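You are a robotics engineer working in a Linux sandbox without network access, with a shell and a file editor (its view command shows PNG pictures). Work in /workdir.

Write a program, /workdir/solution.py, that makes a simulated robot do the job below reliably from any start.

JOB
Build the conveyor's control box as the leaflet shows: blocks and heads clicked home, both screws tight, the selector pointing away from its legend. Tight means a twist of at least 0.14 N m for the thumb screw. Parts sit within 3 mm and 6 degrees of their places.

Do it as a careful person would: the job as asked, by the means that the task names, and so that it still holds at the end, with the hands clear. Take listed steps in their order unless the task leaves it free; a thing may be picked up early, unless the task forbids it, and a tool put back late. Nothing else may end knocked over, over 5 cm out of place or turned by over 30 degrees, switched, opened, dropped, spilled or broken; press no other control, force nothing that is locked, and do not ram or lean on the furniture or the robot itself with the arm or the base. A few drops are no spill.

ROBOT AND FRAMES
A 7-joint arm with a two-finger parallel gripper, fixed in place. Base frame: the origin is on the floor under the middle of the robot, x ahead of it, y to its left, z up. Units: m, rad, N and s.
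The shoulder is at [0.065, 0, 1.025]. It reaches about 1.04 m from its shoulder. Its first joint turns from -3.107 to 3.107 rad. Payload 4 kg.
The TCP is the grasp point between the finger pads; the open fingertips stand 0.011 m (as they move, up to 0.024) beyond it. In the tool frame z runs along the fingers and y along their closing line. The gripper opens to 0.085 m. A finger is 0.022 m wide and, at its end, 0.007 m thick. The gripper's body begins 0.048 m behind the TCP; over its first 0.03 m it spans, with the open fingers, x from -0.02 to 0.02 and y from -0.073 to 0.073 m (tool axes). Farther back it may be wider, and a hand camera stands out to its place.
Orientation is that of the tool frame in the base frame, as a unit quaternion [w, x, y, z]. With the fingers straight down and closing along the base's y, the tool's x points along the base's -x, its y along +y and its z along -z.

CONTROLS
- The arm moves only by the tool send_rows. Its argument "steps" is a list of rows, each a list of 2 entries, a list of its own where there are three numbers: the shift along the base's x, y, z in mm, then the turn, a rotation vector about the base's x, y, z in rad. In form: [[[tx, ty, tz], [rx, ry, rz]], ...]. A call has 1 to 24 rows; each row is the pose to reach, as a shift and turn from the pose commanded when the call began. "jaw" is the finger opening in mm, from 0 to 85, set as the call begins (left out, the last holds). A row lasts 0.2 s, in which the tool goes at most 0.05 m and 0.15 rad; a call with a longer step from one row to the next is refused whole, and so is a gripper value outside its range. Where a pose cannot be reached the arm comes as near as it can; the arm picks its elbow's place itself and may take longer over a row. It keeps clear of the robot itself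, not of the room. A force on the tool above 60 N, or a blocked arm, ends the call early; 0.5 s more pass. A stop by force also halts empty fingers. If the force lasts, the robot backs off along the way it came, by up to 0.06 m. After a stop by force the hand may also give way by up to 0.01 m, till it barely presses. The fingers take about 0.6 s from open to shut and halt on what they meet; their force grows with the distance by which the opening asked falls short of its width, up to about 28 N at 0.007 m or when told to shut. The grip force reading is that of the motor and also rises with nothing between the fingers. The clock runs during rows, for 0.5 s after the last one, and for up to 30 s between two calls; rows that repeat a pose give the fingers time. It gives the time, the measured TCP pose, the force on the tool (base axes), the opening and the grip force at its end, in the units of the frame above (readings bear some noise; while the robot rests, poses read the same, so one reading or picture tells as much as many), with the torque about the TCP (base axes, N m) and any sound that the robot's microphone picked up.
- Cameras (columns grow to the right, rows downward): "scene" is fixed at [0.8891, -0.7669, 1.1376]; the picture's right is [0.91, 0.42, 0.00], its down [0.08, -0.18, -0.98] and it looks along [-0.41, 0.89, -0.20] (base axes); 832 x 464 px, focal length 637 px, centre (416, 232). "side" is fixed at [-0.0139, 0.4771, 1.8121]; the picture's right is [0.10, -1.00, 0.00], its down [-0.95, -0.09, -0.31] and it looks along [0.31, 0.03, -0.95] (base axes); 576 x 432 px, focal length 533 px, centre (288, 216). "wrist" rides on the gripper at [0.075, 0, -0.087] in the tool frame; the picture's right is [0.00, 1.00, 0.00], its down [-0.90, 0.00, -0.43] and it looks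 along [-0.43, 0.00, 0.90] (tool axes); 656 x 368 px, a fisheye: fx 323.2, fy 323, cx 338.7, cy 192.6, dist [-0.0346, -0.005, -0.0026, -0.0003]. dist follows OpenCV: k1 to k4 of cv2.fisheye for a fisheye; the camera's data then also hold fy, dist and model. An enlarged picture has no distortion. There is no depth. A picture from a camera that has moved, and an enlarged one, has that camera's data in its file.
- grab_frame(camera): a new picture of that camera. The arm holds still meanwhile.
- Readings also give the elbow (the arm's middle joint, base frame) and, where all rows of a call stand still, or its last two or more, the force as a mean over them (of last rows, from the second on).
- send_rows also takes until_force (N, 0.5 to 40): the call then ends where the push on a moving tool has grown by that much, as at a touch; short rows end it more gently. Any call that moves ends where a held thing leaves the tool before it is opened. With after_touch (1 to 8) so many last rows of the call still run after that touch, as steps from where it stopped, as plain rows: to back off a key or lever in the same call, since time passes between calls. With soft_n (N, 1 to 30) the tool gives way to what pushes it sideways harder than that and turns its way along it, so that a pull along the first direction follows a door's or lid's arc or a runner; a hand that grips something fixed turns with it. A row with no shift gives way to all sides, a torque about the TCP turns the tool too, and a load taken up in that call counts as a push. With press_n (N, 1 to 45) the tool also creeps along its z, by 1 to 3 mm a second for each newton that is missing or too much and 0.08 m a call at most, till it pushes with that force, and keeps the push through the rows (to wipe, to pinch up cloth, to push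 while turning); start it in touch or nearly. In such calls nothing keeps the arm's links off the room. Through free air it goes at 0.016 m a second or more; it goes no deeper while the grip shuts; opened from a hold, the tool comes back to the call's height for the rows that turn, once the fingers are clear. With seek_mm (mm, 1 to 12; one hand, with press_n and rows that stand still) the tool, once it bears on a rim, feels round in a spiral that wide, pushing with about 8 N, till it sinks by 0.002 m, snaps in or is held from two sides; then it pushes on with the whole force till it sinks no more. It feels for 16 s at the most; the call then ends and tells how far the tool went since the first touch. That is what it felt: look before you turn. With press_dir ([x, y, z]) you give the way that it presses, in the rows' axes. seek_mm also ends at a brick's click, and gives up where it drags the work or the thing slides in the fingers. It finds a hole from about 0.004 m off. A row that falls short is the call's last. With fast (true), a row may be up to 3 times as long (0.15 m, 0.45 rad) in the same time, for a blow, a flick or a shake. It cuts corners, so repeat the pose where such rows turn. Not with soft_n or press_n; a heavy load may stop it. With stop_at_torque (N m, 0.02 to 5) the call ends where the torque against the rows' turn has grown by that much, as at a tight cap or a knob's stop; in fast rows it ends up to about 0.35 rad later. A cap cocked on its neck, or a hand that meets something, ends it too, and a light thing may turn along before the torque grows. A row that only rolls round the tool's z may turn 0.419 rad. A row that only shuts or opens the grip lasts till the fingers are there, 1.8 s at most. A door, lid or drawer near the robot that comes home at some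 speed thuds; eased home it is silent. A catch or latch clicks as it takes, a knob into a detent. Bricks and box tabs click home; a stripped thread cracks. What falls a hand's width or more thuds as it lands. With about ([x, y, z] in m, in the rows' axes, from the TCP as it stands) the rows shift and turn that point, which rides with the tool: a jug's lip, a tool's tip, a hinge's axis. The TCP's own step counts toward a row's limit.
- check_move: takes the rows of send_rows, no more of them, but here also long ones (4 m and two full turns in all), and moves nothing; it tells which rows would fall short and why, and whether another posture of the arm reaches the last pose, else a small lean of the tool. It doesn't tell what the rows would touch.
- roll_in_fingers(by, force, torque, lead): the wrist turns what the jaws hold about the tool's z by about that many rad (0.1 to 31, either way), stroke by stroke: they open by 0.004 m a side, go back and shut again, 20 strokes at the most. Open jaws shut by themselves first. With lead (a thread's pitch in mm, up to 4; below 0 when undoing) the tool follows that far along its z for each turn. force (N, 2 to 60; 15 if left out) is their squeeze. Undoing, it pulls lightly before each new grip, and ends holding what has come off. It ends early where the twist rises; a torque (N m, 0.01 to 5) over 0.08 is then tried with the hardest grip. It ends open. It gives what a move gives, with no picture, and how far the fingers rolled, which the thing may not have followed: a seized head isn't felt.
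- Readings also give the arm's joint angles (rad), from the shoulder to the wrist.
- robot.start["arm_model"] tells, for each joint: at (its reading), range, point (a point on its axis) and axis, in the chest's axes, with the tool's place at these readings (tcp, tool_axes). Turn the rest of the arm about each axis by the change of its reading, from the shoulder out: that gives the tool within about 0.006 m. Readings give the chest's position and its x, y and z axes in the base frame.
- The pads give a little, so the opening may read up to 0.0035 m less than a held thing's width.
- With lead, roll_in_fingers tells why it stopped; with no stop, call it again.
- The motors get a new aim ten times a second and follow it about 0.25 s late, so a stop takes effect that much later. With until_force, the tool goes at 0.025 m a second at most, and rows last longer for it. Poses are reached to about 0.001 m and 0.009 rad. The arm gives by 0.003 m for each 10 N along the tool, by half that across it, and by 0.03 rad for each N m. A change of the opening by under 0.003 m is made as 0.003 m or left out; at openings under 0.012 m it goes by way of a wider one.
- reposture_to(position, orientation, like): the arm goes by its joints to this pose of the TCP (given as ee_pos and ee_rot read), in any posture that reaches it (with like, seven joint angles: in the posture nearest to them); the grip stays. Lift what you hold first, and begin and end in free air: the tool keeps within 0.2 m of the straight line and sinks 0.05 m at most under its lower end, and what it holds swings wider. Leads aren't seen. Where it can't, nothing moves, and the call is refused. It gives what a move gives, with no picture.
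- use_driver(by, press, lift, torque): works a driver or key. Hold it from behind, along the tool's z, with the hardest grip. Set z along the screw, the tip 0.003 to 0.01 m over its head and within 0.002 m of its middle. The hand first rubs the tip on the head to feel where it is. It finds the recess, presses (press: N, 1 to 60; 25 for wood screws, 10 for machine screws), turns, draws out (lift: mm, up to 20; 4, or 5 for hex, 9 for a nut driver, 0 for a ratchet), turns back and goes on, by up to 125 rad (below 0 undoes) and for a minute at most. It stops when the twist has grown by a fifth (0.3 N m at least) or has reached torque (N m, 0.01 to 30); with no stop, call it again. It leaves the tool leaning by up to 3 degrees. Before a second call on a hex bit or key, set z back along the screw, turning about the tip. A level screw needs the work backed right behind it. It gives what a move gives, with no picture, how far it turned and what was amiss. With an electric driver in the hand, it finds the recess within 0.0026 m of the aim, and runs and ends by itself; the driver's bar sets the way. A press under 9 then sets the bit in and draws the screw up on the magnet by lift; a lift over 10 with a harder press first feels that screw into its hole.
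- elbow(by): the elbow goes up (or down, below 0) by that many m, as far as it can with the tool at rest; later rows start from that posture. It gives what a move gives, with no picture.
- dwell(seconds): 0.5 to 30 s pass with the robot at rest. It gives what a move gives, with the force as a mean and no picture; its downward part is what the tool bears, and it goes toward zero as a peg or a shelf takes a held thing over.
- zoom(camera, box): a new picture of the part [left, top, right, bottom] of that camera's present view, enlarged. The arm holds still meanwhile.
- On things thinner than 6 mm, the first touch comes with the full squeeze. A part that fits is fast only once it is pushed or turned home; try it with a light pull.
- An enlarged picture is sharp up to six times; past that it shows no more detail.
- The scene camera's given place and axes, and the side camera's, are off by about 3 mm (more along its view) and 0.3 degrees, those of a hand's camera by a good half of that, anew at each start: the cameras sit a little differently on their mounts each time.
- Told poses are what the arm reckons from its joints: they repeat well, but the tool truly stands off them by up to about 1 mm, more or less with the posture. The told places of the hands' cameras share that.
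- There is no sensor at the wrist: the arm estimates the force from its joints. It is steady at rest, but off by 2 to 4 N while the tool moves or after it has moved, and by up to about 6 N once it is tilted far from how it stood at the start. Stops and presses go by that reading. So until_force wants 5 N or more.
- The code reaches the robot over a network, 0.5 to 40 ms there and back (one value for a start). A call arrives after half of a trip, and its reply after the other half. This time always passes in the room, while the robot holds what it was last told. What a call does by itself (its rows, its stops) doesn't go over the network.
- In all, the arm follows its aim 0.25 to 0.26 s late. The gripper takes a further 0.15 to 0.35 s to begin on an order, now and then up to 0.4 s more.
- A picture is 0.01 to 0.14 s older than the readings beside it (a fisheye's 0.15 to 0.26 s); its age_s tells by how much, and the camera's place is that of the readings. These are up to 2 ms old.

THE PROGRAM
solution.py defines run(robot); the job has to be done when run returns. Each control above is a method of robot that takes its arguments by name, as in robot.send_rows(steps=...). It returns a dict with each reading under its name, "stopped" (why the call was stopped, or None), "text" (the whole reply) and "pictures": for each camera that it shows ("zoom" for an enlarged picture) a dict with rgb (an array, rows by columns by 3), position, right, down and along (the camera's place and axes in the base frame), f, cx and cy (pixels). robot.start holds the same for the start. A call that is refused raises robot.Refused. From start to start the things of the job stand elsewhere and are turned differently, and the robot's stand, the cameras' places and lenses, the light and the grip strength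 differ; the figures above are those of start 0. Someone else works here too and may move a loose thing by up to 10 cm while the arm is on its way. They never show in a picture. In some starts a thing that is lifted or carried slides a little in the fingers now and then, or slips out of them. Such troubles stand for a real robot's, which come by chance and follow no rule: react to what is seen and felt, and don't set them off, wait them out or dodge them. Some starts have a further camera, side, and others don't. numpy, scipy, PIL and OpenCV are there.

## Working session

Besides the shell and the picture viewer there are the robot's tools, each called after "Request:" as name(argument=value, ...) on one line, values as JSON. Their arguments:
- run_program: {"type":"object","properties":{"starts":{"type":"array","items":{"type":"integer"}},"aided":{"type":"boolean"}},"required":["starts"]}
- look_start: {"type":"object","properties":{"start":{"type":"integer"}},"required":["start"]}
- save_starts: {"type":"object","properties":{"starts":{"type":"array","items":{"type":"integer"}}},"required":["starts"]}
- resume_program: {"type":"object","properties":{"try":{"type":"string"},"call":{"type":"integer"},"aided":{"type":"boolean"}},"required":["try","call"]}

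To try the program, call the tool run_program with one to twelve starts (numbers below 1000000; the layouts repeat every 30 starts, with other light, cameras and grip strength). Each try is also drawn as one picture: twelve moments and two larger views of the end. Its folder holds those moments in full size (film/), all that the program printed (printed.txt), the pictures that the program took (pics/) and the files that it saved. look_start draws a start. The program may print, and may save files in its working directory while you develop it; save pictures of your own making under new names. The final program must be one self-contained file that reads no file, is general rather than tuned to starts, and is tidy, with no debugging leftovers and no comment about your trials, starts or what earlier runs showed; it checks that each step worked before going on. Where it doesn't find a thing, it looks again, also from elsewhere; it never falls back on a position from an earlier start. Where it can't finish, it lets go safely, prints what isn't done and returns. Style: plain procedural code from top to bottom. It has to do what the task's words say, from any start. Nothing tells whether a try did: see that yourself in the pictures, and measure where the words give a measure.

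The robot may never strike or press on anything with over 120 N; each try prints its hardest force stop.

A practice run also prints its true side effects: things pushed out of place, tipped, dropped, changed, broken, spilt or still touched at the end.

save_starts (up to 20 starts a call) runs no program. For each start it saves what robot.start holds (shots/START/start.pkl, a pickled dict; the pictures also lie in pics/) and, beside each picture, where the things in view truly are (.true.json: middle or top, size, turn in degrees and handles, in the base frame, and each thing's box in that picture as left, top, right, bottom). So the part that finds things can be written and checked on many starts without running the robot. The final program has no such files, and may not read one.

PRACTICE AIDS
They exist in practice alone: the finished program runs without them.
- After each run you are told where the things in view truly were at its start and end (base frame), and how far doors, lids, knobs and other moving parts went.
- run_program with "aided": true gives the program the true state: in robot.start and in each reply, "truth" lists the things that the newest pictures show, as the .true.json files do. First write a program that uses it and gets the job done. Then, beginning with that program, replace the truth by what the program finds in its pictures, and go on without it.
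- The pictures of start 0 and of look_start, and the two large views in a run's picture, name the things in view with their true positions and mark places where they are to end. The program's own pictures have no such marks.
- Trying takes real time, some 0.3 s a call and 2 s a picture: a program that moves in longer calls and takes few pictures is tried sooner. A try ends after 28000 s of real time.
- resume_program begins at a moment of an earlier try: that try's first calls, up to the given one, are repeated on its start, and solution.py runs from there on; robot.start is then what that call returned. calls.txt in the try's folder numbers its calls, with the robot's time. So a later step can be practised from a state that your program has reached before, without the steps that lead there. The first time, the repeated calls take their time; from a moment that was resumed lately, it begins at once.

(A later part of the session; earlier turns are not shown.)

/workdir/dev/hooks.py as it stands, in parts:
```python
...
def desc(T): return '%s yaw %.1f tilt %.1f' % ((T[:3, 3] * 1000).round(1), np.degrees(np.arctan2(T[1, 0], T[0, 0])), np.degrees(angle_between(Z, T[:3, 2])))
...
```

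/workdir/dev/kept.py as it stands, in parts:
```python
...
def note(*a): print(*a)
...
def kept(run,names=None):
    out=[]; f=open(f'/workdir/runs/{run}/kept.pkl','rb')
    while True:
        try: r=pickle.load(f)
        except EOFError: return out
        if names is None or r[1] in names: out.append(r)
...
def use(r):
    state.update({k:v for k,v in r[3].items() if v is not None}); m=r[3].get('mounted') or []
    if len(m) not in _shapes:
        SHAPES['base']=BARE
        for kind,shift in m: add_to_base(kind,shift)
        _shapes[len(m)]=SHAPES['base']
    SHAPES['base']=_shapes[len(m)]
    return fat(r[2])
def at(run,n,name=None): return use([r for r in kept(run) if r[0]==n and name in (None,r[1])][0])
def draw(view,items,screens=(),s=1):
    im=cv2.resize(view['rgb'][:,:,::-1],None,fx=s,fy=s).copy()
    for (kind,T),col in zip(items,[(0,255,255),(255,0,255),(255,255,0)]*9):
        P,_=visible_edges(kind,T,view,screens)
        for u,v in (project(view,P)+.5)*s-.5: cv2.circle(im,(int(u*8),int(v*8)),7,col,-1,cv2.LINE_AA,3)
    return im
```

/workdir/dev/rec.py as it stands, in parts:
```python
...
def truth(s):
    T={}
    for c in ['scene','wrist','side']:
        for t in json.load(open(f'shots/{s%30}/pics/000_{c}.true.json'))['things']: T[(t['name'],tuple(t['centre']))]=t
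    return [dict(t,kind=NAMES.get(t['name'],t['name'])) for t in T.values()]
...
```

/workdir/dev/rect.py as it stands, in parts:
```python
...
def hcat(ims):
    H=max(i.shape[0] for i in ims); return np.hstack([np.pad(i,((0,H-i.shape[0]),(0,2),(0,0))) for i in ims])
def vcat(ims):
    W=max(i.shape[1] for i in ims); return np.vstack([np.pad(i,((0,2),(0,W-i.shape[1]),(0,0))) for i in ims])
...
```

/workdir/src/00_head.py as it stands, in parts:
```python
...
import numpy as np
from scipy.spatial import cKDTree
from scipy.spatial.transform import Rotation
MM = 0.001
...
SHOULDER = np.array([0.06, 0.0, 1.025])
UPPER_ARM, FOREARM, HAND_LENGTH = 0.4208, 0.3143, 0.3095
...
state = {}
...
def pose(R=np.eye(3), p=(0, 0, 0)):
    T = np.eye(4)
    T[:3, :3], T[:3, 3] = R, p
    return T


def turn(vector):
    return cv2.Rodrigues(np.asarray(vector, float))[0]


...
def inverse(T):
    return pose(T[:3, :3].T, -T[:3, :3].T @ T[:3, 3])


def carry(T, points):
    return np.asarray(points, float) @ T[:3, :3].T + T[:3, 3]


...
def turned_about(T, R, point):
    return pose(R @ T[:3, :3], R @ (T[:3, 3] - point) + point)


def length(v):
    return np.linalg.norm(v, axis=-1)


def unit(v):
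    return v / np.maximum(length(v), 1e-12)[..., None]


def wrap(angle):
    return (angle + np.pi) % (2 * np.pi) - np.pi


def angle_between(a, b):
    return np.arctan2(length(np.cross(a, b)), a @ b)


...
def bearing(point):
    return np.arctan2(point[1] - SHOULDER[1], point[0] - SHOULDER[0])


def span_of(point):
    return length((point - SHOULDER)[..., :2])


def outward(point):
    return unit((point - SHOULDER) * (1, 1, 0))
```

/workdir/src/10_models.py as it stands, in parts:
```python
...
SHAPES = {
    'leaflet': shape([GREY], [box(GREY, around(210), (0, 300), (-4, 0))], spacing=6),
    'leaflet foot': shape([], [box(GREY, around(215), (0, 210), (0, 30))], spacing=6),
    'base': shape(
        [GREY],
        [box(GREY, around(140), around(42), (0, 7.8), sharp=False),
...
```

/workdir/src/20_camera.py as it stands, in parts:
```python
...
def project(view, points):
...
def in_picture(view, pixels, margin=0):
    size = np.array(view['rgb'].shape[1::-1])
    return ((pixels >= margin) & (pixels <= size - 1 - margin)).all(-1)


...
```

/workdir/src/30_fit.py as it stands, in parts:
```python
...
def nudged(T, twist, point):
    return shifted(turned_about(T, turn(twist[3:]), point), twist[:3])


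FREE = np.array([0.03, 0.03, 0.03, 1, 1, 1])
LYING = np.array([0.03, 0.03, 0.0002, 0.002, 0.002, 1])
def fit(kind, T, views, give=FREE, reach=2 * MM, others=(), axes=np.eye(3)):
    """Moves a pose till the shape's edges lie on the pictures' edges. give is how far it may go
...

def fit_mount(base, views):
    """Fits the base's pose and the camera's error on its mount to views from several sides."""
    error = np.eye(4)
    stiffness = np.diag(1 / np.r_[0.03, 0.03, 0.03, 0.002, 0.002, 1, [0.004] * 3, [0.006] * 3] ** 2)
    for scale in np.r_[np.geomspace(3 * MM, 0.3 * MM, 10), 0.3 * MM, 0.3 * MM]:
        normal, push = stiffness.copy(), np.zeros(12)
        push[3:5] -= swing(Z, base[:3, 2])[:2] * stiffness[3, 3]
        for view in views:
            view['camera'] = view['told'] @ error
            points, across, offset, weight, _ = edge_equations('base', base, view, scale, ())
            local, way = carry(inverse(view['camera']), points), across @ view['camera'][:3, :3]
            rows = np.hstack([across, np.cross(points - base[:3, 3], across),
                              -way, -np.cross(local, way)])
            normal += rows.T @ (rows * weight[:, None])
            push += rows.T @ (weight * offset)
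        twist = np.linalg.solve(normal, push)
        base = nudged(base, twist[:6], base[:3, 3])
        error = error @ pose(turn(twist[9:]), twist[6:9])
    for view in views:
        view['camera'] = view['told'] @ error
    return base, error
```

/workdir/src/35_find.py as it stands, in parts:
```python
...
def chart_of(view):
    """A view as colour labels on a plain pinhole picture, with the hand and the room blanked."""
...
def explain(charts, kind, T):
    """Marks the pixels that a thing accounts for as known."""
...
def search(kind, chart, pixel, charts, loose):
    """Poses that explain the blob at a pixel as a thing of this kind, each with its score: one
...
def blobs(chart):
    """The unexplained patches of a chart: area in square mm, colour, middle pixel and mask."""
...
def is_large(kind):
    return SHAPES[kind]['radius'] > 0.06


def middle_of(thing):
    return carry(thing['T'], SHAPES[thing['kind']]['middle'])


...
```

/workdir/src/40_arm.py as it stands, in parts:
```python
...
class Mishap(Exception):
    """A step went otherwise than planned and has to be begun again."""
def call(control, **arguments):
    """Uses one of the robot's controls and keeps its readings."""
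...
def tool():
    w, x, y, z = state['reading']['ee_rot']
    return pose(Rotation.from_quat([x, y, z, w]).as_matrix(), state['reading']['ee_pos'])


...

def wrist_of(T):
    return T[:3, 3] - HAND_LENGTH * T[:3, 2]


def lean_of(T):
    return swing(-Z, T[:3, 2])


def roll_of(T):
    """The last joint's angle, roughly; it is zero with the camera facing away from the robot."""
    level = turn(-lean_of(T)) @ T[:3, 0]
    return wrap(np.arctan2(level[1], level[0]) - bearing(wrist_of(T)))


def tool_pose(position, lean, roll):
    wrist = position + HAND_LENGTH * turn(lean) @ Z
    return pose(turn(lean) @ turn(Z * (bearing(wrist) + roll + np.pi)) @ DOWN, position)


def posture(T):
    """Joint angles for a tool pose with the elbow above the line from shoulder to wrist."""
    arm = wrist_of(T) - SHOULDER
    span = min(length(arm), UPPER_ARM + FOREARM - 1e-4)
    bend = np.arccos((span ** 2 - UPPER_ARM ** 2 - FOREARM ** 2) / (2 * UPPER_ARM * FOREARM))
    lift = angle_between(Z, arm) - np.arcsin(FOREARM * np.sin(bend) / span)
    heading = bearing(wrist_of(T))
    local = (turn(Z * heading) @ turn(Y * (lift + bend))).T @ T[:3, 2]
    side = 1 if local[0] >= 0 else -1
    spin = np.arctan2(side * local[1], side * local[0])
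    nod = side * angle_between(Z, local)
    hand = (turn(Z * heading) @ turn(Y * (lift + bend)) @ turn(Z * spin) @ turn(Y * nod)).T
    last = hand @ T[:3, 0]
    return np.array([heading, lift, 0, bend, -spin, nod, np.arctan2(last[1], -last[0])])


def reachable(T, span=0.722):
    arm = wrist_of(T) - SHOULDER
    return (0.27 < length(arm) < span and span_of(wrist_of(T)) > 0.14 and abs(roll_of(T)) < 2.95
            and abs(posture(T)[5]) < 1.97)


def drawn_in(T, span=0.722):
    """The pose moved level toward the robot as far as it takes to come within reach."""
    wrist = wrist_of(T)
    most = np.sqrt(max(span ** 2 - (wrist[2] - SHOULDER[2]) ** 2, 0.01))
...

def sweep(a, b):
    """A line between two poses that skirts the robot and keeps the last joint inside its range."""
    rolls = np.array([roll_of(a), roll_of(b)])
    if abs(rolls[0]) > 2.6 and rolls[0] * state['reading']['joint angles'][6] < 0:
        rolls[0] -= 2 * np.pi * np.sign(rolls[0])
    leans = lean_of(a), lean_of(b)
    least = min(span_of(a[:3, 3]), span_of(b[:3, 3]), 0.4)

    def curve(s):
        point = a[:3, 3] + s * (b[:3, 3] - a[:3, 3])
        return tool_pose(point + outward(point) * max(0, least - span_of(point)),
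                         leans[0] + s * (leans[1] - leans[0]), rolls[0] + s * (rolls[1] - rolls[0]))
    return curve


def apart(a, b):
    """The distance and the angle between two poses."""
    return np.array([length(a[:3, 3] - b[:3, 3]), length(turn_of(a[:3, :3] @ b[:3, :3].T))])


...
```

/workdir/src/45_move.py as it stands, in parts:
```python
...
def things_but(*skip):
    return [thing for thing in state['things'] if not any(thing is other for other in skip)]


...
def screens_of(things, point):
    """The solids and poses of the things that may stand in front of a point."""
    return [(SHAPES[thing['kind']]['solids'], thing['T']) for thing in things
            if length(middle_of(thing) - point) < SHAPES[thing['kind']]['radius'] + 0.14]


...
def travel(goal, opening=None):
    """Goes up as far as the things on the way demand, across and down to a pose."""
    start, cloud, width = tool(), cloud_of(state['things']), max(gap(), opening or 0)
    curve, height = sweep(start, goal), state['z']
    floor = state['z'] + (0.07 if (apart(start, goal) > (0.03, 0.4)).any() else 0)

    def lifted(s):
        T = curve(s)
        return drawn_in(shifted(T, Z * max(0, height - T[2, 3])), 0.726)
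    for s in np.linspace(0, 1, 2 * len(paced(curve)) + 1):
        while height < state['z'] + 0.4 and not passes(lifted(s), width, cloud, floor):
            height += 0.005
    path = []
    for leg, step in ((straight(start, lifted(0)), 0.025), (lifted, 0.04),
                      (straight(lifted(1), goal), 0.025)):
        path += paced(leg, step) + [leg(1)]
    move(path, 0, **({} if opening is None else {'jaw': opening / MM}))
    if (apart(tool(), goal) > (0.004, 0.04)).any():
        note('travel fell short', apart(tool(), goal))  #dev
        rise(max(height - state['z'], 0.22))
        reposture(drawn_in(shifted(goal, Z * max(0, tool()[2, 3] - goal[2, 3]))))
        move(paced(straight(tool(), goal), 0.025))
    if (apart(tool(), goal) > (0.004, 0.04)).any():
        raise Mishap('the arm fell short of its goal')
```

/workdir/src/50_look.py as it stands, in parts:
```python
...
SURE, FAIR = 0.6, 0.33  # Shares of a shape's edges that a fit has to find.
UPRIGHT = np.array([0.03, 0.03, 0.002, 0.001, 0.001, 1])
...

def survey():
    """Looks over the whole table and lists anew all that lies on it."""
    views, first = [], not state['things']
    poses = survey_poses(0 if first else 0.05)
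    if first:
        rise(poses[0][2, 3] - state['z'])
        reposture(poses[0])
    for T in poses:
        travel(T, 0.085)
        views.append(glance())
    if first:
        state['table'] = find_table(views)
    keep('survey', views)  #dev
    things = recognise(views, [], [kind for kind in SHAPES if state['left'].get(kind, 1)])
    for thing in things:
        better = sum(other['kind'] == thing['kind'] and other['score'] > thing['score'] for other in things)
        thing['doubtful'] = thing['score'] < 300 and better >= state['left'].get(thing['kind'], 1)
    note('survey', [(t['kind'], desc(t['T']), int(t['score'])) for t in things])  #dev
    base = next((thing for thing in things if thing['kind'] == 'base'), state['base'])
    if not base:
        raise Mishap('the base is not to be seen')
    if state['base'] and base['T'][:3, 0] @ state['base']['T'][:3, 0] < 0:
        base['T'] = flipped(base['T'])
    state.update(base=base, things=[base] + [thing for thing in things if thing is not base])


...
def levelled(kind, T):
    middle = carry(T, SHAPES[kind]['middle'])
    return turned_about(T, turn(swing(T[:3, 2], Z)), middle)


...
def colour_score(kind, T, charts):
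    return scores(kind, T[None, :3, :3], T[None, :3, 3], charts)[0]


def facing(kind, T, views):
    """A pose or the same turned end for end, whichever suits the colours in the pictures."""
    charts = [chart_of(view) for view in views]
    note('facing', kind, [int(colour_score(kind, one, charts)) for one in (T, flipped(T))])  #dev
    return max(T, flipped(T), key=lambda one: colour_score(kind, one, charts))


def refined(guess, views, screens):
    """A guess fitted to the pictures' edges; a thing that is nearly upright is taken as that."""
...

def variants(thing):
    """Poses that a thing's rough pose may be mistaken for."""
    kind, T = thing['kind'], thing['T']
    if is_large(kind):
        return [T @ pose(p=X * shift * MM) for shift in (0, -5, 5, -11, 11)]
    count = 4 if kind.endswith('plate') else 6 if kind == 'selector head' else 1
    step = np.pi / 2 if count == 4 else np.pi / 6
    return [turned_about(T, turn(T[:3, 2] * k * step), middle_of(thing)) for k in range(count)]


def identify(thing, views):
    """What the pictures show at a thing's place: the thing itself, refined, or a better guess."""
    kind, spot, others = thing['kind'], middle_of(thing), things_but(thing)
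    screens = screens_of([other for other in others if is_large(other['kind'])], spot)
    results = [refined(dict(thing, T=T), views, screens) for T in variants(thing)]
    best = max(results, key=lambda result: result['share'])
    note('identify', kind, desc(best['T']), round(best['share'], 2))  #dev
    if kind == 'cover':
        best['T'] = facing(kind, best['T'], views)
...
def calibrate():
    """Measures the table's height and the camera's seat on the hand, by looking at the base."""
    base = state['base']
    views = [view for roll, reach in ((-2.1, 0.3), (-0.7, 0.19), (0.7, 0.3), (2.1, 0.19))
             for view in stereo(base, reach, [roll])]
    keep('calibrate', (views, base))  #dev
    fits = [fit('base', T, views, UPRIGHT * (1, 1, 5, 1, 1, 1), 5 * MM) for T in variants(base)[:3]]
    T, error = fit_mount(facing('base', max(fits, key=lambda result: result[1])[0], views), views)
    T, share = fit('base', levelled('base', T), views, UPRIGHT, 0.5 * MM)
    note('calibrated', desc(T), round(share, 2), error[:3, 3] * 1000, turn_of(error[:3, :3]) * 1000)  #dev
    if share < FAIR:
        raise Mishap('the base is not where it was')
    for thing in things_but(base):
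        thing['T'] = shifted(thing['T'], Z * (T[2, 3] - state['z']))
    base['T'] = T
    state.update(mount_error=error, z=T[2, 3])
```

View /workdir/pics/a.png

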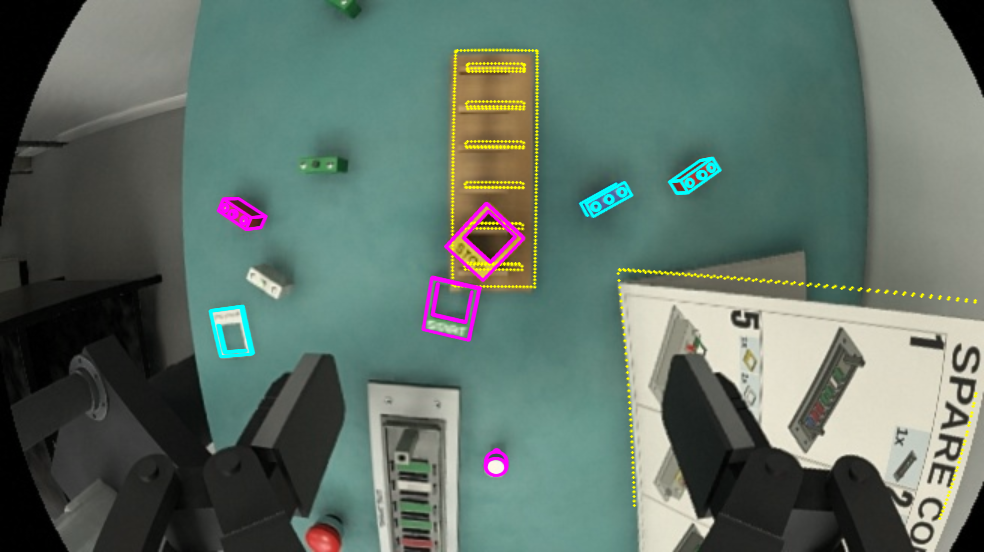

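```bash
cd /workdir; cat > /tmp/a.py <<'E'
exec(open('dev/rec.py').read().split("if __name__")[0])
for s in range(30):
    tr=truth(s); L=[t for t in tr if t['kind']=='leaflet'][0]
    R=turn(Z*np.radians(L['yaw'])); out=[]
    for t in tr:
        if t is L: continue
        p=R.T@(np.array(t['centre'])-L['centre'])
        if abs(p[0])<0.21+0.1 and p[1]>-0.075-0.08: out.append('%s(%.0f,%.0f)'%(t['kind'],p[0]*1000,p[1]*1000))
    print(s,np.round(L['centre'],3),L['yaw'],out)
E
python3 /tmp/a.py | cut -c1-200
```

```text
Traceback (most recent call last):
  File "/tmp/a.py", line 3, in <module>
    tr=truth(s); L=[t for t in tr if t['kind']=='leaflet'][0]
                   ~~~~~~~~~~~~~~~~~~~~~~~~~~~~~~~~~~~~~~~^^^
IndexError: list index out of range
```

```bash
cd /workdir; cat > /tmp/a.py <<'E'
exec(open('dev/rec.py').read().split("if __name__")[0])
print([t for t in truth(18) if t['kind'] not in SHAPES])
exec(open('dev/kept.py').read())
np.set_printoptions(precision=1)
for s in (18,0,3,4,9,23,25,26):
    run='018_start%d'%s
    views=use(kept(run,['survey'])[0]); things=pickle.load(open(f'runs/{run}/checkpoints.pkl','rb'))[2]['things']
    tr=truth(s); out=[]
    for t in things:
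        if t['kind'] in('leaflet','slotted rack','drilled rack'):
            t0=time.time()
            T,sh=max((fit(t['kind'],turned_about(t['T'],turn(Z*a),middle_of(t)),views,LYING,0.02 if t['kind']=='leaflet' else 0.006) for a in ((-0.1,0,0.1) if t['kind']=='leaflet' else (0,))),key=lambda r:r[1])
            q=min(tr,key=lambda q:length(middle_of(t)-q['centre']))
            yaw=lambda T:(np.degrees(np.arctan2(T[1,0],T[0,0]))-q['yaw']+45)%90-45
            out.append('%s %s %.1f > %s %.1f (%.2f)'%(t['kind'][:4],(middle_of(t)-q['centre'])[:2]*1000,yaw(t['T']),(middle_of(dict(t,T=T))-q['centre'])[:2]*1000,yaw(T),sh))
    print(s,' | '.join(out))
E
python3 /tmp/a.py | cut -c1-400
```

```text
[]
18 leaf [164.6 130.6] -7.4 > [174.6 127.5] -6.2 (0.56) | dril [55.3 86.4] 20.7 > [55.6 87.8] 21.0 (0.78) | slot [-41.3  47.9] 43.5 > [-40.8  43.6] 43.9 (0.59)
0 leaf [121.8  90.2] 25.4 > [131.4  86.6] 25.7 (0.82) | dril [-84.6 -82.1] -0.9 > [-85.6 -82.6] -0.0 (0.83) | slot [54.5 91.6] 0.8 > [53.5 89.6] 0.2 (0.62)
3 leaf [149.3  45.6] 7.8 > [148.3  55.4] 7.5 (0.73) | dril [-90.   -5.9] 25.8 > [-88.3  -5.5] 26.0 (0.70) | slot [-1.1 49.3] -3.7 > [-0.6 46.6] -4.2 (0.60)
4 leaf [171.4  44.3] 5.9 > [178.2  49.7] 6.2 (0.63) | dril [72.   9.1] 24.7 > [71.   9.5] 25.0 (0.76) | slot [-90.7 -45.6] 42.8 > [-92.  -44.5] 43.1 (0.60)
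9 leaf [ -0.5 210.7] 13.5 > [  1.2 205.9] 15.4 (0.74) | dril [-23.7 135.7] 1.8 > [-22.6 137.4] 2.1 (0.86) | slot [68.6 98. ] 24.1 > [66.3 97. ] 24.0 (0.64)
23 leaf [173.6 -47.6] 11.1 > [176.1 -56.3] 12.5 (0.65) | dril [ 88.3 -13.5] -42.1 > [ 89.9 -14. ] -42.1 (0.77) | slot [-14.1  64.3] -44.7 > [-16.7  64.6] -44.6 (0.59)
25 leaf [102.5 143.5] 7.1 > [105.1 142.3] 8.3 (0.55) | dril [  85.3 -134.7] -13.2 > [  84.9 -137.1] -13.0 (0.78) | slot [-0.8 99.2] 13.3 > [-3.5 98.9] 13.8 (0.61)
26 leaf [172.6 166.6] -11.8 > [181.1 163.7] -11.5 (0.56) | dril [55.6 92.3] 10.9 > [54.4 91. ] 11.0 (0.82) | slot [-10.1  76.6] -5.8 > [-11.6  75.4] -5.3 (0.66)
```

```bash
cd /workdir; cat > /tmp/a.py <<'E'
exec(open('dev/kept.py').read())
ims=[]
for s in (18,4,26):
    run='018_start%d'%s
    views=use(kept(run,['survey'])[0]); things=pickle.load(open(f'runs/{run}/checkpoints.pkl','rb'))[2]['things']
    t=[t for t in things if t['kind']=='leaflet'][0]
    T,sh=max((fit(t['kind'],turned_about(t['T'],turn(Z*a),middle_of(t)),views,LYING,0.02) for a in (-0.1,0,0.1)),key=lambda r:r[1])
    F,sf=fit(t['kind'],T,views,FREE,0.01)
    print(desc(T),sh,desc(F),sf)
    vs=sorted(views,key=lambda v:length(v['camera'][:2,3]-middle_of(t)[:2]))
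    ims.append(hcat([draw(v,[('leaflet',T),('leaflet foot',T @ pose(SHAPES['leaflet']['rests'][0].T))]) for v in (vs[1],vs[4])]))
cv2.imwrite('pics/a.png',vcat(ims))
E
python3 /tmp/a.py | cut -c1-400
```

```text
[466.33 593.86 742.36] yaw -35.22 tilt 60.0 0.5574225422978976 [464.81 592.79 747.61] yaw -35.35 tilt 59.9 0.826617758939952
[800.7  -36.88 741.9 ] yaw -94.76 tilt 60.0 0.6291343663494776 [798.6  -36.7  746.91] yaw -94.72 tilt 59.7 0.8397416313800937
[543.63 644.   742.23] yaw -49.54 tilt 60.0 0.5610258236097161 [541.87 642.7  748.17] yaw -49.43 tilt 59.5 0.8232108573023207
```

View /workdir/pics/a.png

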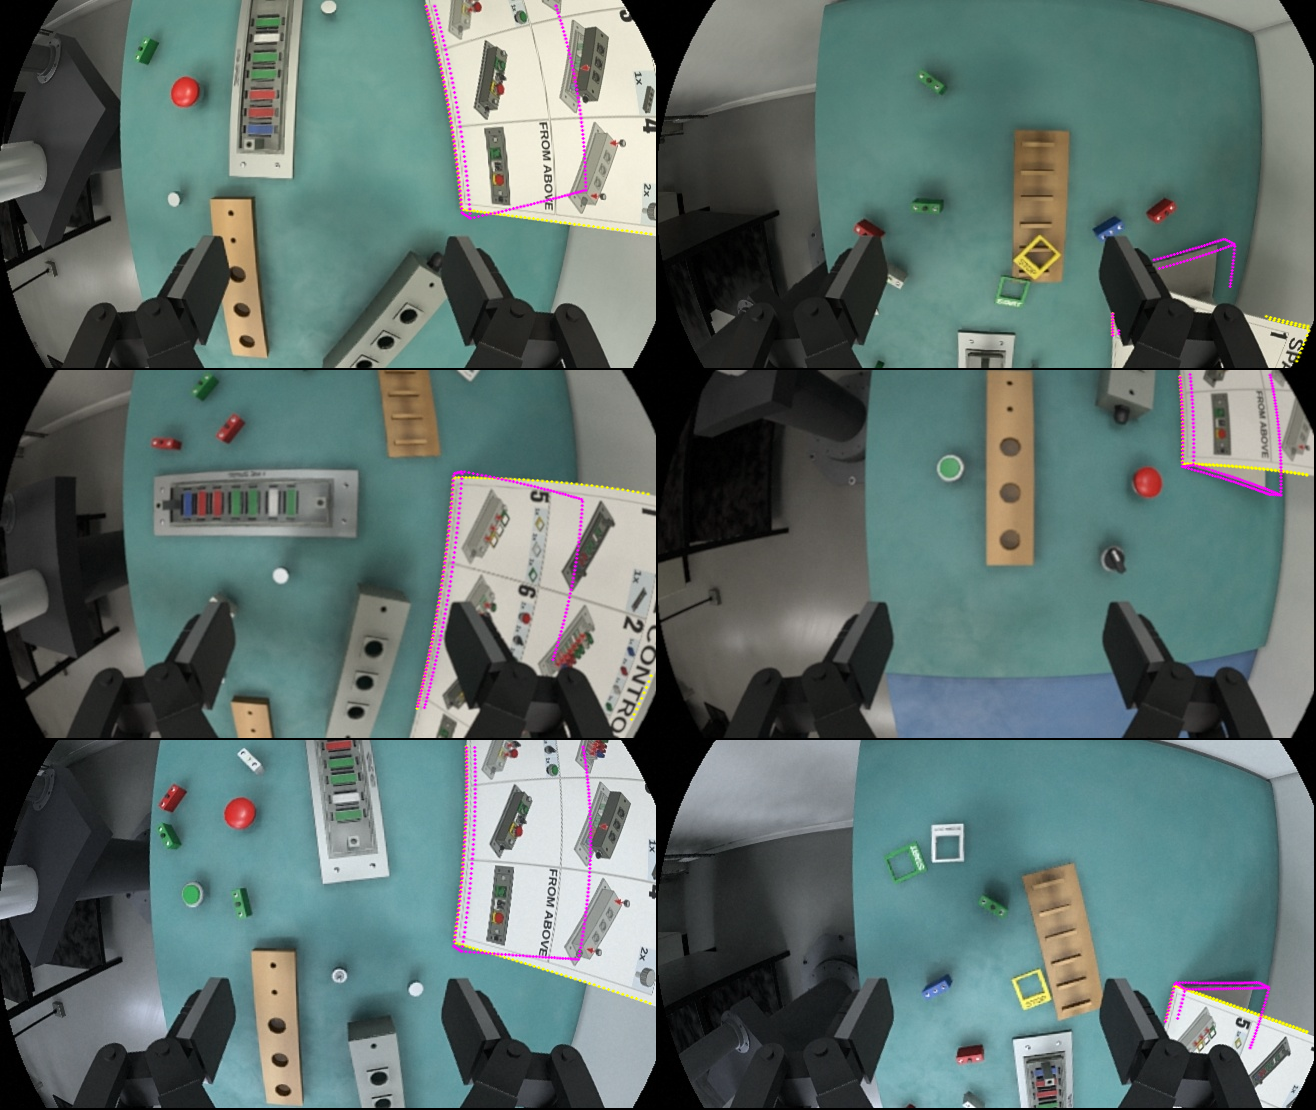

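```bash
cd /workdir; sed -n 484,497p runs/018_start3/trace.txt | cut -c1-250; echo; sed -n 520,527p runs/018_start3/trace.txt | cut -c1-250; grep -h "until_force': 5" runs/018*/trace.txt | cut -c1-260 | sed 's/\[[^]]*, [^]]*, [^]]*, [^]]*\]//' | cut -c1-150; sed -n 492p runs/018_start3/calls.txt | cut -c1-600
```

```text
484 send_rows 24 {'jaw': 61.0} [0.4279, 0.6232, 0.8255] [-0.9, 0.4, -0.3] 0.0608 [0.951, 1.251, -0.515, 0.464, 0.524, 1.428, 2.463] [] None
485 send_rows 5 {'jaw': 61.0} [0.4269, 0.6242, 0.8088] [0.5, -0.7, -0.3] 0.0608 [0.949, 1.265, -0.517, 0.494, 0.534, 1.389, 2.51] [] None
486 zoom 0 {'camera': 'wrist', 'box': [261, 120, 415, 273]} None None None None [] None
487 send_rows 3 {} [0.4285, 0.6241, 0.7938] [-0.1, -0.3, -0.2] 0.0608 [0.946, 1.281, -0.513, 0.503, 0.536, 1.363, 2.508] [] None
488 send_rows 6 {'until_force': 10} [0.4301, 0.6252, 0.7639] [0.3, 0.2, -0.4] 0.0608 [0.944, 1.318, -0.506, 0.517, 0.539, 1.316, 2.503] [] None
489 send_rows 2 {'jaw': 52.0} [0.4304, 0.6254, 0.764] [-0.2, 0.2, -0.3] 0.052 [0.942, 1.311, -0.503, 0.534, 0.545, 1.3, 2.496] [] None
490 send_rows 5 {'until_force': 5} [0.4301, 0.6265, 0.7615] [-0.3, -1.5, 4.0] 0.052 [0.946, 1.325, -0.504, 0.508, 0.539, 1.316, 2.505] [] None
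491 send_rows 2 {} [0.43, 0.6258, 0.7616] [-0.4, 1.2, 2.9] 0.052 [0.944, 1.321, -0.506, 0.517, 0.539, 1.311, 2.512] [] None
492 send_rows 2 {} [0.4303, 0.6248, 0.7614] [0.5, 0.1, 3.5] 0.052 [0.942, 1.319, -0.504, 0.52, 0.539, 1.309, 2.503] [] None
493 send_rows 2 {} [0.4302, 0.6244, 0.7615] [0.5, -1.5, 1.2] 0.052 [0.939, 1.311, -0.503, 0.545, 0.543, 1.292, 2.494] [] None
494 send_rows 2 {} [0.4296, 0.6261, 0.7622] [0.6, -1.8, 0.1] 0.052 [0.944, 1.314, -0.501, 0.532, 0.543, 1.299, 2.494] [] None
495 send_rows 2 {'jaw': 0.0} [0.4305, 0.6262, 0.7648] [-0.4, -0.7, 4.5] 0.0 [0.942, 1.314, -0.504, 0.525, 0.539, 1.306, 2.499] [] None
496 send_rows 2 {} [0.4305, 0.6262, 0.7648] [-0.4, -0.6, 4.6] 0.0 [0.942, 1.314, -0.504, 0.525, 0.539, 1.306, 2.499] [] None
497 send_rows 2 {} [0.4305, 0.6262, 0.7648] [-0.6, -0.9, 4.3] 0.0 [0.944, 1.314, -0.504, 0.522, 0.539, 1.307, 2.499] [] None

520 send_rows 2 {'jaw': 52.0} [0.3912, 0.6913, 0.7646] [0.6, -0.2, 0.2] 0.0524 [1.086, 1.299, -0.401, 0.564, 0.578, 1.145, 2.344] [] None
521 send_rows 5 {'until_force': 5} [0.3913, 0.691, 0.7629] [-0.1, -1.4, 3.5] 0.0524 [1.087, 1.295, -0.394, 0.579, 0.583, 1.131, 2.325] [] None
522 send_rows 2 {} [0.3913, 0.691, 0.763] [0.6, -1.5, 3.5] 0.0524 [1.091, 1.306, -0.398, 0.552, 0.578, 1.155, 2.337] [] None
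523 send_rows 2 {} [0.3911, 0.6914, 0.763] [1.0, -1.7, 2.9] 0.0524 [1.093, 1.307, -0.398, 0.548, 0.578, 1.157, 2.337] [] None
524 send_rows 2 {} [0.3899, 0.6914, 0.7628] [1.2, -0.2, 2.1] 0.0524 [1.087, 1.299, -0.398, 0.572, 0.578, 1.138, 2.33] [] None
525 send_rows 2 {} [0.3908, 0.6909, 0.7628] [-0.3, -1.6, 1.4] 0.0524 [1.087, 1.3, -0.4, 0.564, 0.576, 1.145, 2.335] [] None
526 send_rows 2 {'jaw': 0.0} [0.3907, 0.6911, 0.7639] [0.8, -0.4, 2.5] 0.0468 [1.087, 1.3, -0.4, 0.562, 0.576, 1.147, 2.335] [] None
527 send_rows 5 {} [0.3911, 0.6909, 0.7823] [-0.1, 0.5, 0.1] 0.0468 [1.087, 1.279, -0.403, 0.552, 0.571, 1.178, 2.346] [] None
478 send_rows 5 {'until_force': 5} [0.2432, 0.5987, 0.7637] [0.0, 1.2, 1.4] 0.0521  [] stopped in row 5: the force on the tool changed by as much as w
509 send_rows 5 {'until_force': 5} [0.1862, 0.8252, 0.7633] [2.0, 0.6, 4.7] 0.0521  [] None
536 send_rows 5 {'until_force': 5} [0.141, 0.5905, 0.7607] [1.8, -0.6, 0.7] 0.0521  [] stopped in row 5: the force on the tool changed by as much as w
562 send_rows 5 {'until_force': 5} [0.0881, 0.7266, 0.7614] [1.7, -1.1, 2.5] 0.0524  [] None
632 send_rows 5 {'until_force': 5} [0.3858, 0.48, 0.7786] [2.6, 0.8, 0.0] 0.0524  [] None
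656 send_rows 5 {'until_force': 5} [0.4584, 0.4569, 0.7604] [2.1, 0.6, 1.8] 0.0521  [] stopped in row 5: the force on the tool changed by as much as w
459 send_rows 5 {'until_force': 5} [0.4648, 0.2886, 0.7606] [0.2, 0.6, 2.0] 0.0521  [] stopped in row 5: the force on the tool changed by as much as w
481 send_rows 5 {'until_force': 5} [0.4355, 0.4901, 0.7606] [0.4, 0.5, 2.2] 0.0521  [] stopped in row 5: the force on the tool changed by as much as w
507 send_rows 5 {'until_force': 5} [0.4691, 0.3264, 0.7606] [-0.4, 0.1, 1.2] 0.0525  [] stopped in row 5: the force on the tool changed by as much as 
533 send_rows 5 {'until_force': 5} [0.6746, 0.2668, 0.7747] [-2.2, 0.9, 1.5] 0.0449  [] None
556 send_rows 5 {'until_force': 5} [0.5057, 0.2747, 0.7606] [1.1, 0.1, 0.4] 0.0521  [] stopped in row 5: the force on the tool changed by as much as w
464 send_rows 5 {'until_force': 5} [0.2313, 0.6804, 0.7669] [-0.9, 0.4, -0.4] 0.052  [] None
490 send_rows 5 {'until_force': 5} [0.4301, 0.6265, 0.7615] [-0.3, -1.5, 4.0] 0.052  [] None
521 send_rows 5 {'until_force': 5} [0.3913, 0.691, 0.7629] [-0.1, -1.4, 3.5] 0.0524  [] None
553 send_rows 5 {'until_force': 5} [0.1398, 0.8119, 0.7646] [-0.4, 0.7, 2.9] 0.0448  [] None
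579 send_rows 5 {'until_force': 5} [0.1304, 0.5741, 0.7608] [-0.8, -0.3, 0.2] 0.052  [] stopped in row 5: the force on the tool changed by as much as 
504 send_rows 5 {'until_force': 5} [0.5036, 0.4957, 0.7604] [0.6, -0.4, 2.5] 0.0519  [] None
541 send_rows 5 {'until_force': 5} [0.594, 0.0041, 0.7604] [0.2, 1.0, 0.4] 0.0519  [] stopped in row 5: the force on the tool changed by as much as wa
570 send_rows 5 {'until_force': 5} [0.5944, 0.0037, 0.7606] [1.3, 1.4, -1.2] 0.0519  [] stopped in row 5: the force on the tool changed by as much as 
593 send_rows 5 {'until_force': 5} [0.8446, 0.3318, 0.7639] [-0.5, 3.5, 4.4] 0.0452  [] None
618 send_rows 5 {'until_force': 5} [0.5943, 0.2821, 0.7605] [-0.4, 1.9, 1.4] 0.0519  [] stopped in row 5: the force on the tool changed by as much as 
649 send_rows 5 {'until_force': 5} [0.7983, 0.3899, 0.7648] [-0.1, 2.9, 1.5] 0.0452  [] None
672 send_rows 5 {'until_force': 5} [0.5529, 0.3219, 0.7603] [0.5, 1.2, 1.7] 0.0519  [] stopped in row 5: the force on the tool changed by as much as w
428 send_rows 5 {'until_force': 5} [-0.0709, 0.5691, 0.7611] [1.9, -1.3, 0.7] 0.052  [] stopped in row 5: the force on the tool changed by as much as 
472 send_rows 5 {'until_force': 5} [0.2654, 0.7134, 0.7625] [0.5, -2.0, 5.1] 0.0525  [] None
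498 send_rows 5 {'until_force': 5} [0.133, 0.4789, 0.7609] [1.0, -2.0, 2.3] 0.0525  [] stopped in row 5: the force on the tool changed by as much as w
492 1050.0 s send_rows
```

```bash
cd /workdir; cp -r src /tmp/src_018; cat > /tmp/edit.py <<'E'
import re
def sub(f,a,b,n=1):
    p='/workdir/src/'+f; s=open(p).read(); assert s.count(a)>=1,(f,a[:60]); assert n==0 or s.count(a)==n,(f,a[:60],s.count(a)); open(p,'w').write(s.replace(a,b))
def fn(f,name,new):
    p='/workdir/src/'+f; s=open(p).read()
    m=re.search(r'^def %s\(.*?(?=^\S|\Z)'%name,s,re.S|re.M) if False else None
    i=s.index('\ndef %s('%name)+1; m=re.search(r'\n\n\n(?=\S)|\n*\Z',s[i:]); j=i+m.start()
    open(p,'w').write(s[:i]+new.strip('\n')+s[j:])
E
cp /tmp/edit.py dev/edit.py; cat > /tmp/e1.py <<'E'
exec(open('/workdir/dev/edit.py').read())
sub('00_head.py','from scipy.spatial import cKDTree','from scipy.optimize import least_squares\nfrom scipy.spatial import cKDTree')
fn('30_fit.py','fit_mount','''
def fit_mount(base, views, shifts, reach):
    """The base's pose and the camera's error on its mount, from views of it from several sides."""
    marks, sights = SHAPES['base']['points'][::25], []
    for view in views:
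        fits = [fit('base', base @ pose(p=(x * MM, y * MM, 0)), [view],
                    FREE * (1, 1, 0.1, 0.01, 0.01, 1), reach) for x, y in product(shifts, shifts)]
        points = carry(best_fit(fits)[0], marks)
        shown = in_picture(view, project(view, points))
        sights.append((view['told'], marks[shown], carry(inverse(view['camera']), points[shown])))

    def poses(x):
        return nudged(base, np.r_[x[:3], 0, 0, x[3]], base[:3, 3]), pose(turn(x[7:]), x[4:7])

    def misses(x):
        T, error = poses(x)
        rays = [np.cross(unit(seen), carry(inverse(told @ error) @ T, points)).ravel()
                for told, points, seen in sights]
        return np.concatenate(rays + [0.1 * x[4:7], 0.03 * x[7:]]) / MM
    base, error = poses(least_squares(misses, np.zeros(10), loss='soft_l1', f_scale=0.5).x)
    for view in views:
        view['camera'] = view['told'] @ error
    return base, error
''')
sub('30_fit.py','def fit_mount(','def best_fit(fits):\n    return max(fits, key=lambda result: result[1])\n\n\ndef fit_mount(')
fn('40_arm.py','posture','''
def posture(T):
    """Joint angles for a tool pose with the elbow above the line from shoulder to wrist."""
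    arm, heading = wrist_of(T) - SHOULDER, bearing(wrist_of(T))
    span = np.clip(length(arm), 0.2, UPPER_ARM + FOREARM - 1e-4)
    bend = np.arccos((span ** 2 - UPPER_ARM ** 2 - FOREARM ** 2) / (2 * UPPER_ARM * FOREARM))
    lift = angle_between(Z, arm) - np.arcsin(FOREARM * np.sin(bend) / span)
    local = (turn(Z * heading) @ turn(Y * (lift + bend))).T @ T[:3, :3]
    spin, nod = np.arctan2(local[1, 2], local[0, 2]), angle_between(Z, local[:, 2])
    last = (turn(Z * spin) @ turn(Y * nod)).T @ local[:, 0]
    return np.array([heading, lift, 0, bend, -spin, nod, np.arctan2(last[1], -last[0])])
''')
fn('40_arm.py','reachable','''
def reachable(T, span=0.722):
    """Whether the arm reaches a pose with the elbow up, the wrist bent down and no joint at an end."""
    if not 0.27 < length(wrist_of(T) - SHOULDER) < span or span_of(wrist_of(T)) < 0.14:
        return False
    roll, (spin, nod, last) = roll_of(T), posture(T)[4:]
    return (nod < 1.97 and np.sin(nod) * np.cos(spin) > 0.15
            and max(abs(roll), abs(roll + wrap(last - roll))) < 2.95)
''')
fn('40_arm.py','sweep','''
def sweep(a, b):
    """A line between two poses that skirts the robot and keeps the last joint inside its range."""
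    rolls = np.array([roll_of(a), roll_of(b)])
    if abs(rolls[0]) > 2.6 and rolls[0] * joints()[6] < 0:
        rolls[0] -= 2 * np.pi * np.sign(rolls[0])
    leans = [turn(-Z * bearing(T[:3, 3])) @ lean_of(T) for T in (a, b)]
    least = min(span_of(a[:3, 3]), span_of(b[:3, 3]), 0.4)

    def curve(s):
        point, lean, roll = (one + s * (two - one) for one, two in ((a[:3, 3], b[:3, 3]), leans, rolls))
        return tool_pose(point + outward(point) * max(0, least - span_of(point)),
                         turn(Z * bearing(point)) @ lean, roll)
    return curve
''')
sub('40_arm.py','def wrist_of(T):',"def joints():\n    return state['reading']['joint angles']\n\n\ndef wrist_of(T):")
sub('45_move.py',"""    if (apart(tool(), goal) > (0.004, 0.04)).any():
        note('travel fell short', apart(tool(), goal))  #dev
""","""    if abs(joints()[2]) > 0.6:
        before = joints(), tool(), state['reading']['clock']  #dev
        call('elbow', by=0.3)
        note('elbow', np.array(before[0]), np.array(joints()), apart(before[1], tool()) * 1000, round(state['reading']['clock'] - before[2], 1))  #dev
    if (apart(tool(), goal) > (0.004, 0.04)).any() or joints()[5] < 0 or abs(joints()[4]) > 2:
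        note('travel fell short', apart(tool(), goal), joints())  #dev
""")
# looking
sub('50_look.py',"""    note('survey', [""","""        if is_large(thing['kind']):
            thing['T'] = outlined(thing, views)
    note('survey', [""")
sub('50_look.py','def survey():','''def outlined(thing, views):
    """A large thing's pose, fitted to its edges in the survey's pictures."""
    kind, middle = thing['kind'], middle_of(thing)
    give, reach = UPRIGHT * (1, 1, 1 + 4 * (kind == 'leaflet'), 1, 1, 1), 0.06 * SHAPES[kind]['radius']
    guesses = [turned_about(thing['T'], turn(Z * yaw), middle) for yaw in (-0.08, 0, 0.08)]
    return best_fit([fit(kind, T, views, give, size) for T in guesses for size in (reach, reach / 3)])[0]


def survey():''')
fn('50_look.py','variants','''
def variants(thing):
    """Poses that a thing's rough pose may be mistaken for."""
    kind, T, middle = thing['kind'], thing['T'], middle_of(thing)
    if is_large(kind):
        return [T @ pose(p=X * shift * MM) for shift in (0, -5, 5, -11, 11)]
    axis, angles = T[:3, 2], [0]
    if kind.endswith('plate'):
        angles = np.arange(4) * np.pi / 2
    elif kind == 'selector head':
        angles = np.arange(6) * np.pi / 6
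    elif kind == 'screw' and abs(T[2, 2]) < 0.3:
        axis, angles, middle = Z, np.arange(16) * np.pi / 8, carry(T, Z * 0.02)
    return [turned_about(T, turn(axis * angle), middle) for angle in angles]
''')
fn('50_look.py','identify','''
def guesses_at(spot, charts):
    """Rough poses of all the small parts that could make the patch nearest to a spot."""
    def remoteness(patch):
        (area, _, pixel, _), chart = patch
        return length(project(chart, spot) - pixel) / chart['focal'][0] - np.sqrt(area) / 200
    patches = [(blob, chart) for chart in charts for blob in blobs(chart)]
    if not patches:
        return []
    (_, colour, pixel, _), chart = min(patches, key=remoteness)
    guesses = [guess for kind in SHAPES
               if colour in SHAPES[kind]['colours'] and not is_large(kind) and state['left'][kind]
               for guess in search(kind, chart, pixel, charts, True)]
    guesses.sort(key=lambda guess: -guess['score'])
    return guesses[:8] + [guess for guess in guesses[8:] if guess['kind'] == 'screw']


def identify(thing, views):
    """What the pictures show at a thing's place: the thing itself, refined, or a better guess."""
    kind, spot, others = thing['kind'], middle_of(thing), things_but(thing)
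    screens = screens_of([other for other in others if is_large(other['kind'])], spot)

    def best_variant(guess):
        return max((refined(dict(guess, T=T), views, screens) for T in variants(guess)),
                   key=lambda result: result['share'])
    results = [best_variant(thing)]
    note('identify', kind, desc(results[0]['T']), round(results[0]['share'], 2))  #dev
    if is_large(kind):
        return dict(results[0], T=facing(kind, results[0]['T'], views)) if kind == 'cover' else results[0]
    charts = [chart_of(view) for view in views]
    if results[0]['share'] > SURE and colour_score(kind, results[0]['T'], charts) > 100:
        return results[0]
    for other in others:
        explain(charts, other['kind'], other['T'])
    results += [best_variant(guess) for guess in guesses_at(spot, charts)]
    charts = [chart_of(view) for view in views]
    for result in results:
        result['score'] = colour_score(result['kind'], result['T'], charts)
        result['share'] *= result['score'] > 100
    most = max(1, max(result['score'] for result in results))
    results.sort(key=lambda result: -result['share'] * (most + result['score']))
    note('   searched', [(r['kind'], desc(r['T']), round(r['share'], 2), int(r['score'])) for r in results[:4]])  #dev
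    return results[0]
''')
sub('50_look.py',"""    T, error = fit_mount(facing('base', max(fits, key=lambda result: result[1])[0], views), views)
""","""    T = facing('base', levelled('base', best_fit(fits)[0]), views)
    for shifts, reach in (((-4, 0, 4), 3 * MM), ((0,), MM)):
        T, error = fit_mount(T, views, shifts, reach)
""")
sub('50_look.py',"T, share = fit('base', levelled('base', T), views, UPRIGHT, 0.5 * MM)","T, share = fit('base', T, views, UPRIGHT, 0.5 * MM)")
sub('50_look.py',"""    if share < FAIR:
        raise Mishap('the base is not where it was')
    for thing""","""    if share < 0.5:
        raise Mishap('the base is not where it was')
    for thing""")
E
python3 /tmp/e1.py; cat > /tmp/a.py <<'E'
exec(open('dev/kept.py').read())
for run,n in (('018_start26',339),('018_start26',370),('018_start26',413),('018_start26',430),('018_start26',320),('018_start3',509)):
    views,thing,others=at(run,n,'inspect'); state['things']=others+[thing]; t=time.time()
    r=identify(thing,views); print('=>',r['kind'],desc(r['T']),r['share'],'%.1f s'%(time.time()-t))
E
python3 /tmp/a.py | cut -c1-330
```

```text
identify screw [457.02 194.38 749.74] yaw -7.29 tilt 89.3 0.56
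   searched [('screw', '[457.02 194.38 749.74] yaw -7.29 tilt 89.3', np.float64(0.56), 200), ('screw', '[459.47 215.78 769.77] yaw 108.31 tilt 179.2', np.float64(0.37), 238), ('screw', '[459.49 214.19 737.2 ] yaw 128.61 tilt 0.0', np.float64(0.3), 318), ('screw', '[458.63 196.92 743.24] yaw 72.37 tilt 46.1', np.float64(0.3), 311
=> screw [457.02 194.38 749.74] yaw -7.29 tilt 89.3 0.5581993549432239 12.0 s
identify screw [460.3  214.83 736.45] yaw 0.15 tilt 3.7 0.35
   searched [('screw', '[459.94 215.79 769.6 ] yaw -151.60 tilt 178.9', np.float64(0.39), 227), ('screw', '[460.3  214.83 736.45] yaw 0.15 tilt 3.7', np.float64(0.35), 292), ('screw', '[457.47 199.5  737.34] yaw -155.96 tilt 42.0', np.float64(0.33), 320), ('screw', '[457.57 198.92 738.32] yaw 74.63 tilt 44.5', np.float64(0.33), 
=> screw [459.94 215.79 769.6 ] yaw -151.60 tilt 178.9 0.3922415313024658 5.5 s
identify screw [457.93 216.22 738.13] yaw -49.64 tilt 0.0 0.31
   searched [('screw', '[456.99 200.12 736.86] yaw 176.18 tilt 37.1', np.float64(0.34), 313), ('screw', '[457.21 199.41 736.85] yaw 74.99 tilt 42.6', np.float64(0.35), 293), ('screw', '[456.73 192.62 743.7 ] yaw -101.26 tilt 91.2', np.float64(0.43), 148), ('screw', '[459.18 214.98 768.2 ] yaw 171.42 tilt 179.2', np.float64(0.37)
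=> screw [456.99 200.12 736.86] yaw 176.18 tilt 37.1 0.3425534620088771 5.5 s
identify white plate [686.71 160.2  753.74] yaw -45.34 tilt 7.6 0.51
   searched [('white plate', '[686.71 160.2  753.74] yaw -45.34 tilt 7.6', np.float64(0.0), -389)]
=> white plate [686.71 160.2  753.74] yaw -45.34 tilt 7.6 0.0 0.9 s
identify screw [601.74 346.7  736.38] yaw -48.09 tilt 0.0 0.51
   searched [('screw', '[601.7  346.61 768.28] yaw 170.15 tilt 179.6', np.float64(0.75), 276), ('screw', '[601.91 346.37 768.4 ] yaw 114.69 tilt 178.4', np.float64(0.73), 271), ('screw', '[601.74 346.7  736.38] yaw -48.09 tilt 0.0', np.float64(0.51), 356), ('screw', '[601.74 346.7  736.43] yaw 56.02 tilt 0.0', np.float64(0.51), 
=> screw [601.7  346.61 768.28] yaw 170.15 tilt 179.6 0.7482187671484894 9.9 s
identify white plate [433.39 621.45 739.65] yaw -149.90 tilt 0.0 0.06
   searched [('white plate', '[392.05 698.15 741.03] yaw 32.05 tilt 0.0', np.float64(0.95), 296), ('white plate', '[392.01 681.75 757.99] yaw 120.01 tilt 53.4', np.float64(0.7), 278), ('selector head', '[405.93 688.58 782.45] yaw 124.83 tilt 167.4', np.float64(0.46), 331), ('selector head', '[406.02 688.65 782.35] yaw 125.02 til
=> white plate [392.05 698.15 741.03] yaw 32.05 tilt 0.0 0.9482616767813242 14.3 s
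```

```bash
cd /workdir; cat > /tmp/a.py <<'E'
exec(open('dev/kept.py').read())
PAL=np.array([(200,200,200),(40,40,40),(0,200,0),(0,0,255),(255,80,0),(0,255,255),(60,140,220),(0,0,0),(110,110,60),(120,0,120),(0,0,60)],np.uint8)
views,thing,others=at('018_start26',339,'inspect'); state['things']=others+[thing]
T=refined(thing,views,())['T']; print(desc(T),T[:3,2])
rows=[]
for n in (339,370):
    views,thing,others=at('018_start26',n,'inspect'); ims=[]
    for v in views:
        c=project(v,carry(T,Z*0.015)).astype(int); sl=np.s_[max(c[1]-150,0):c[1]+150,max(c[0]-150,0):c[0]+150]
        ims+= [cv2.resize(x[sl],(390,390)) for x in (draw(v,[('screw',T)]),cv2.resize(PAL[chart_of(v)['labels']],(656,656),interpolation=0))]
    rows.append(hcat(ims)); print(fit('screw',T,views)[1])
cv2.imwrite('pics/a.png',vcat(rows))
E
python3 /tmp/a.py | cut -c1-330
```

```text
[457.02 194.38 749.74] yaw -7.29 tilt 89.3 [0.139 0.99  0.012]
0.559593905992061
0.6083203094065992
```

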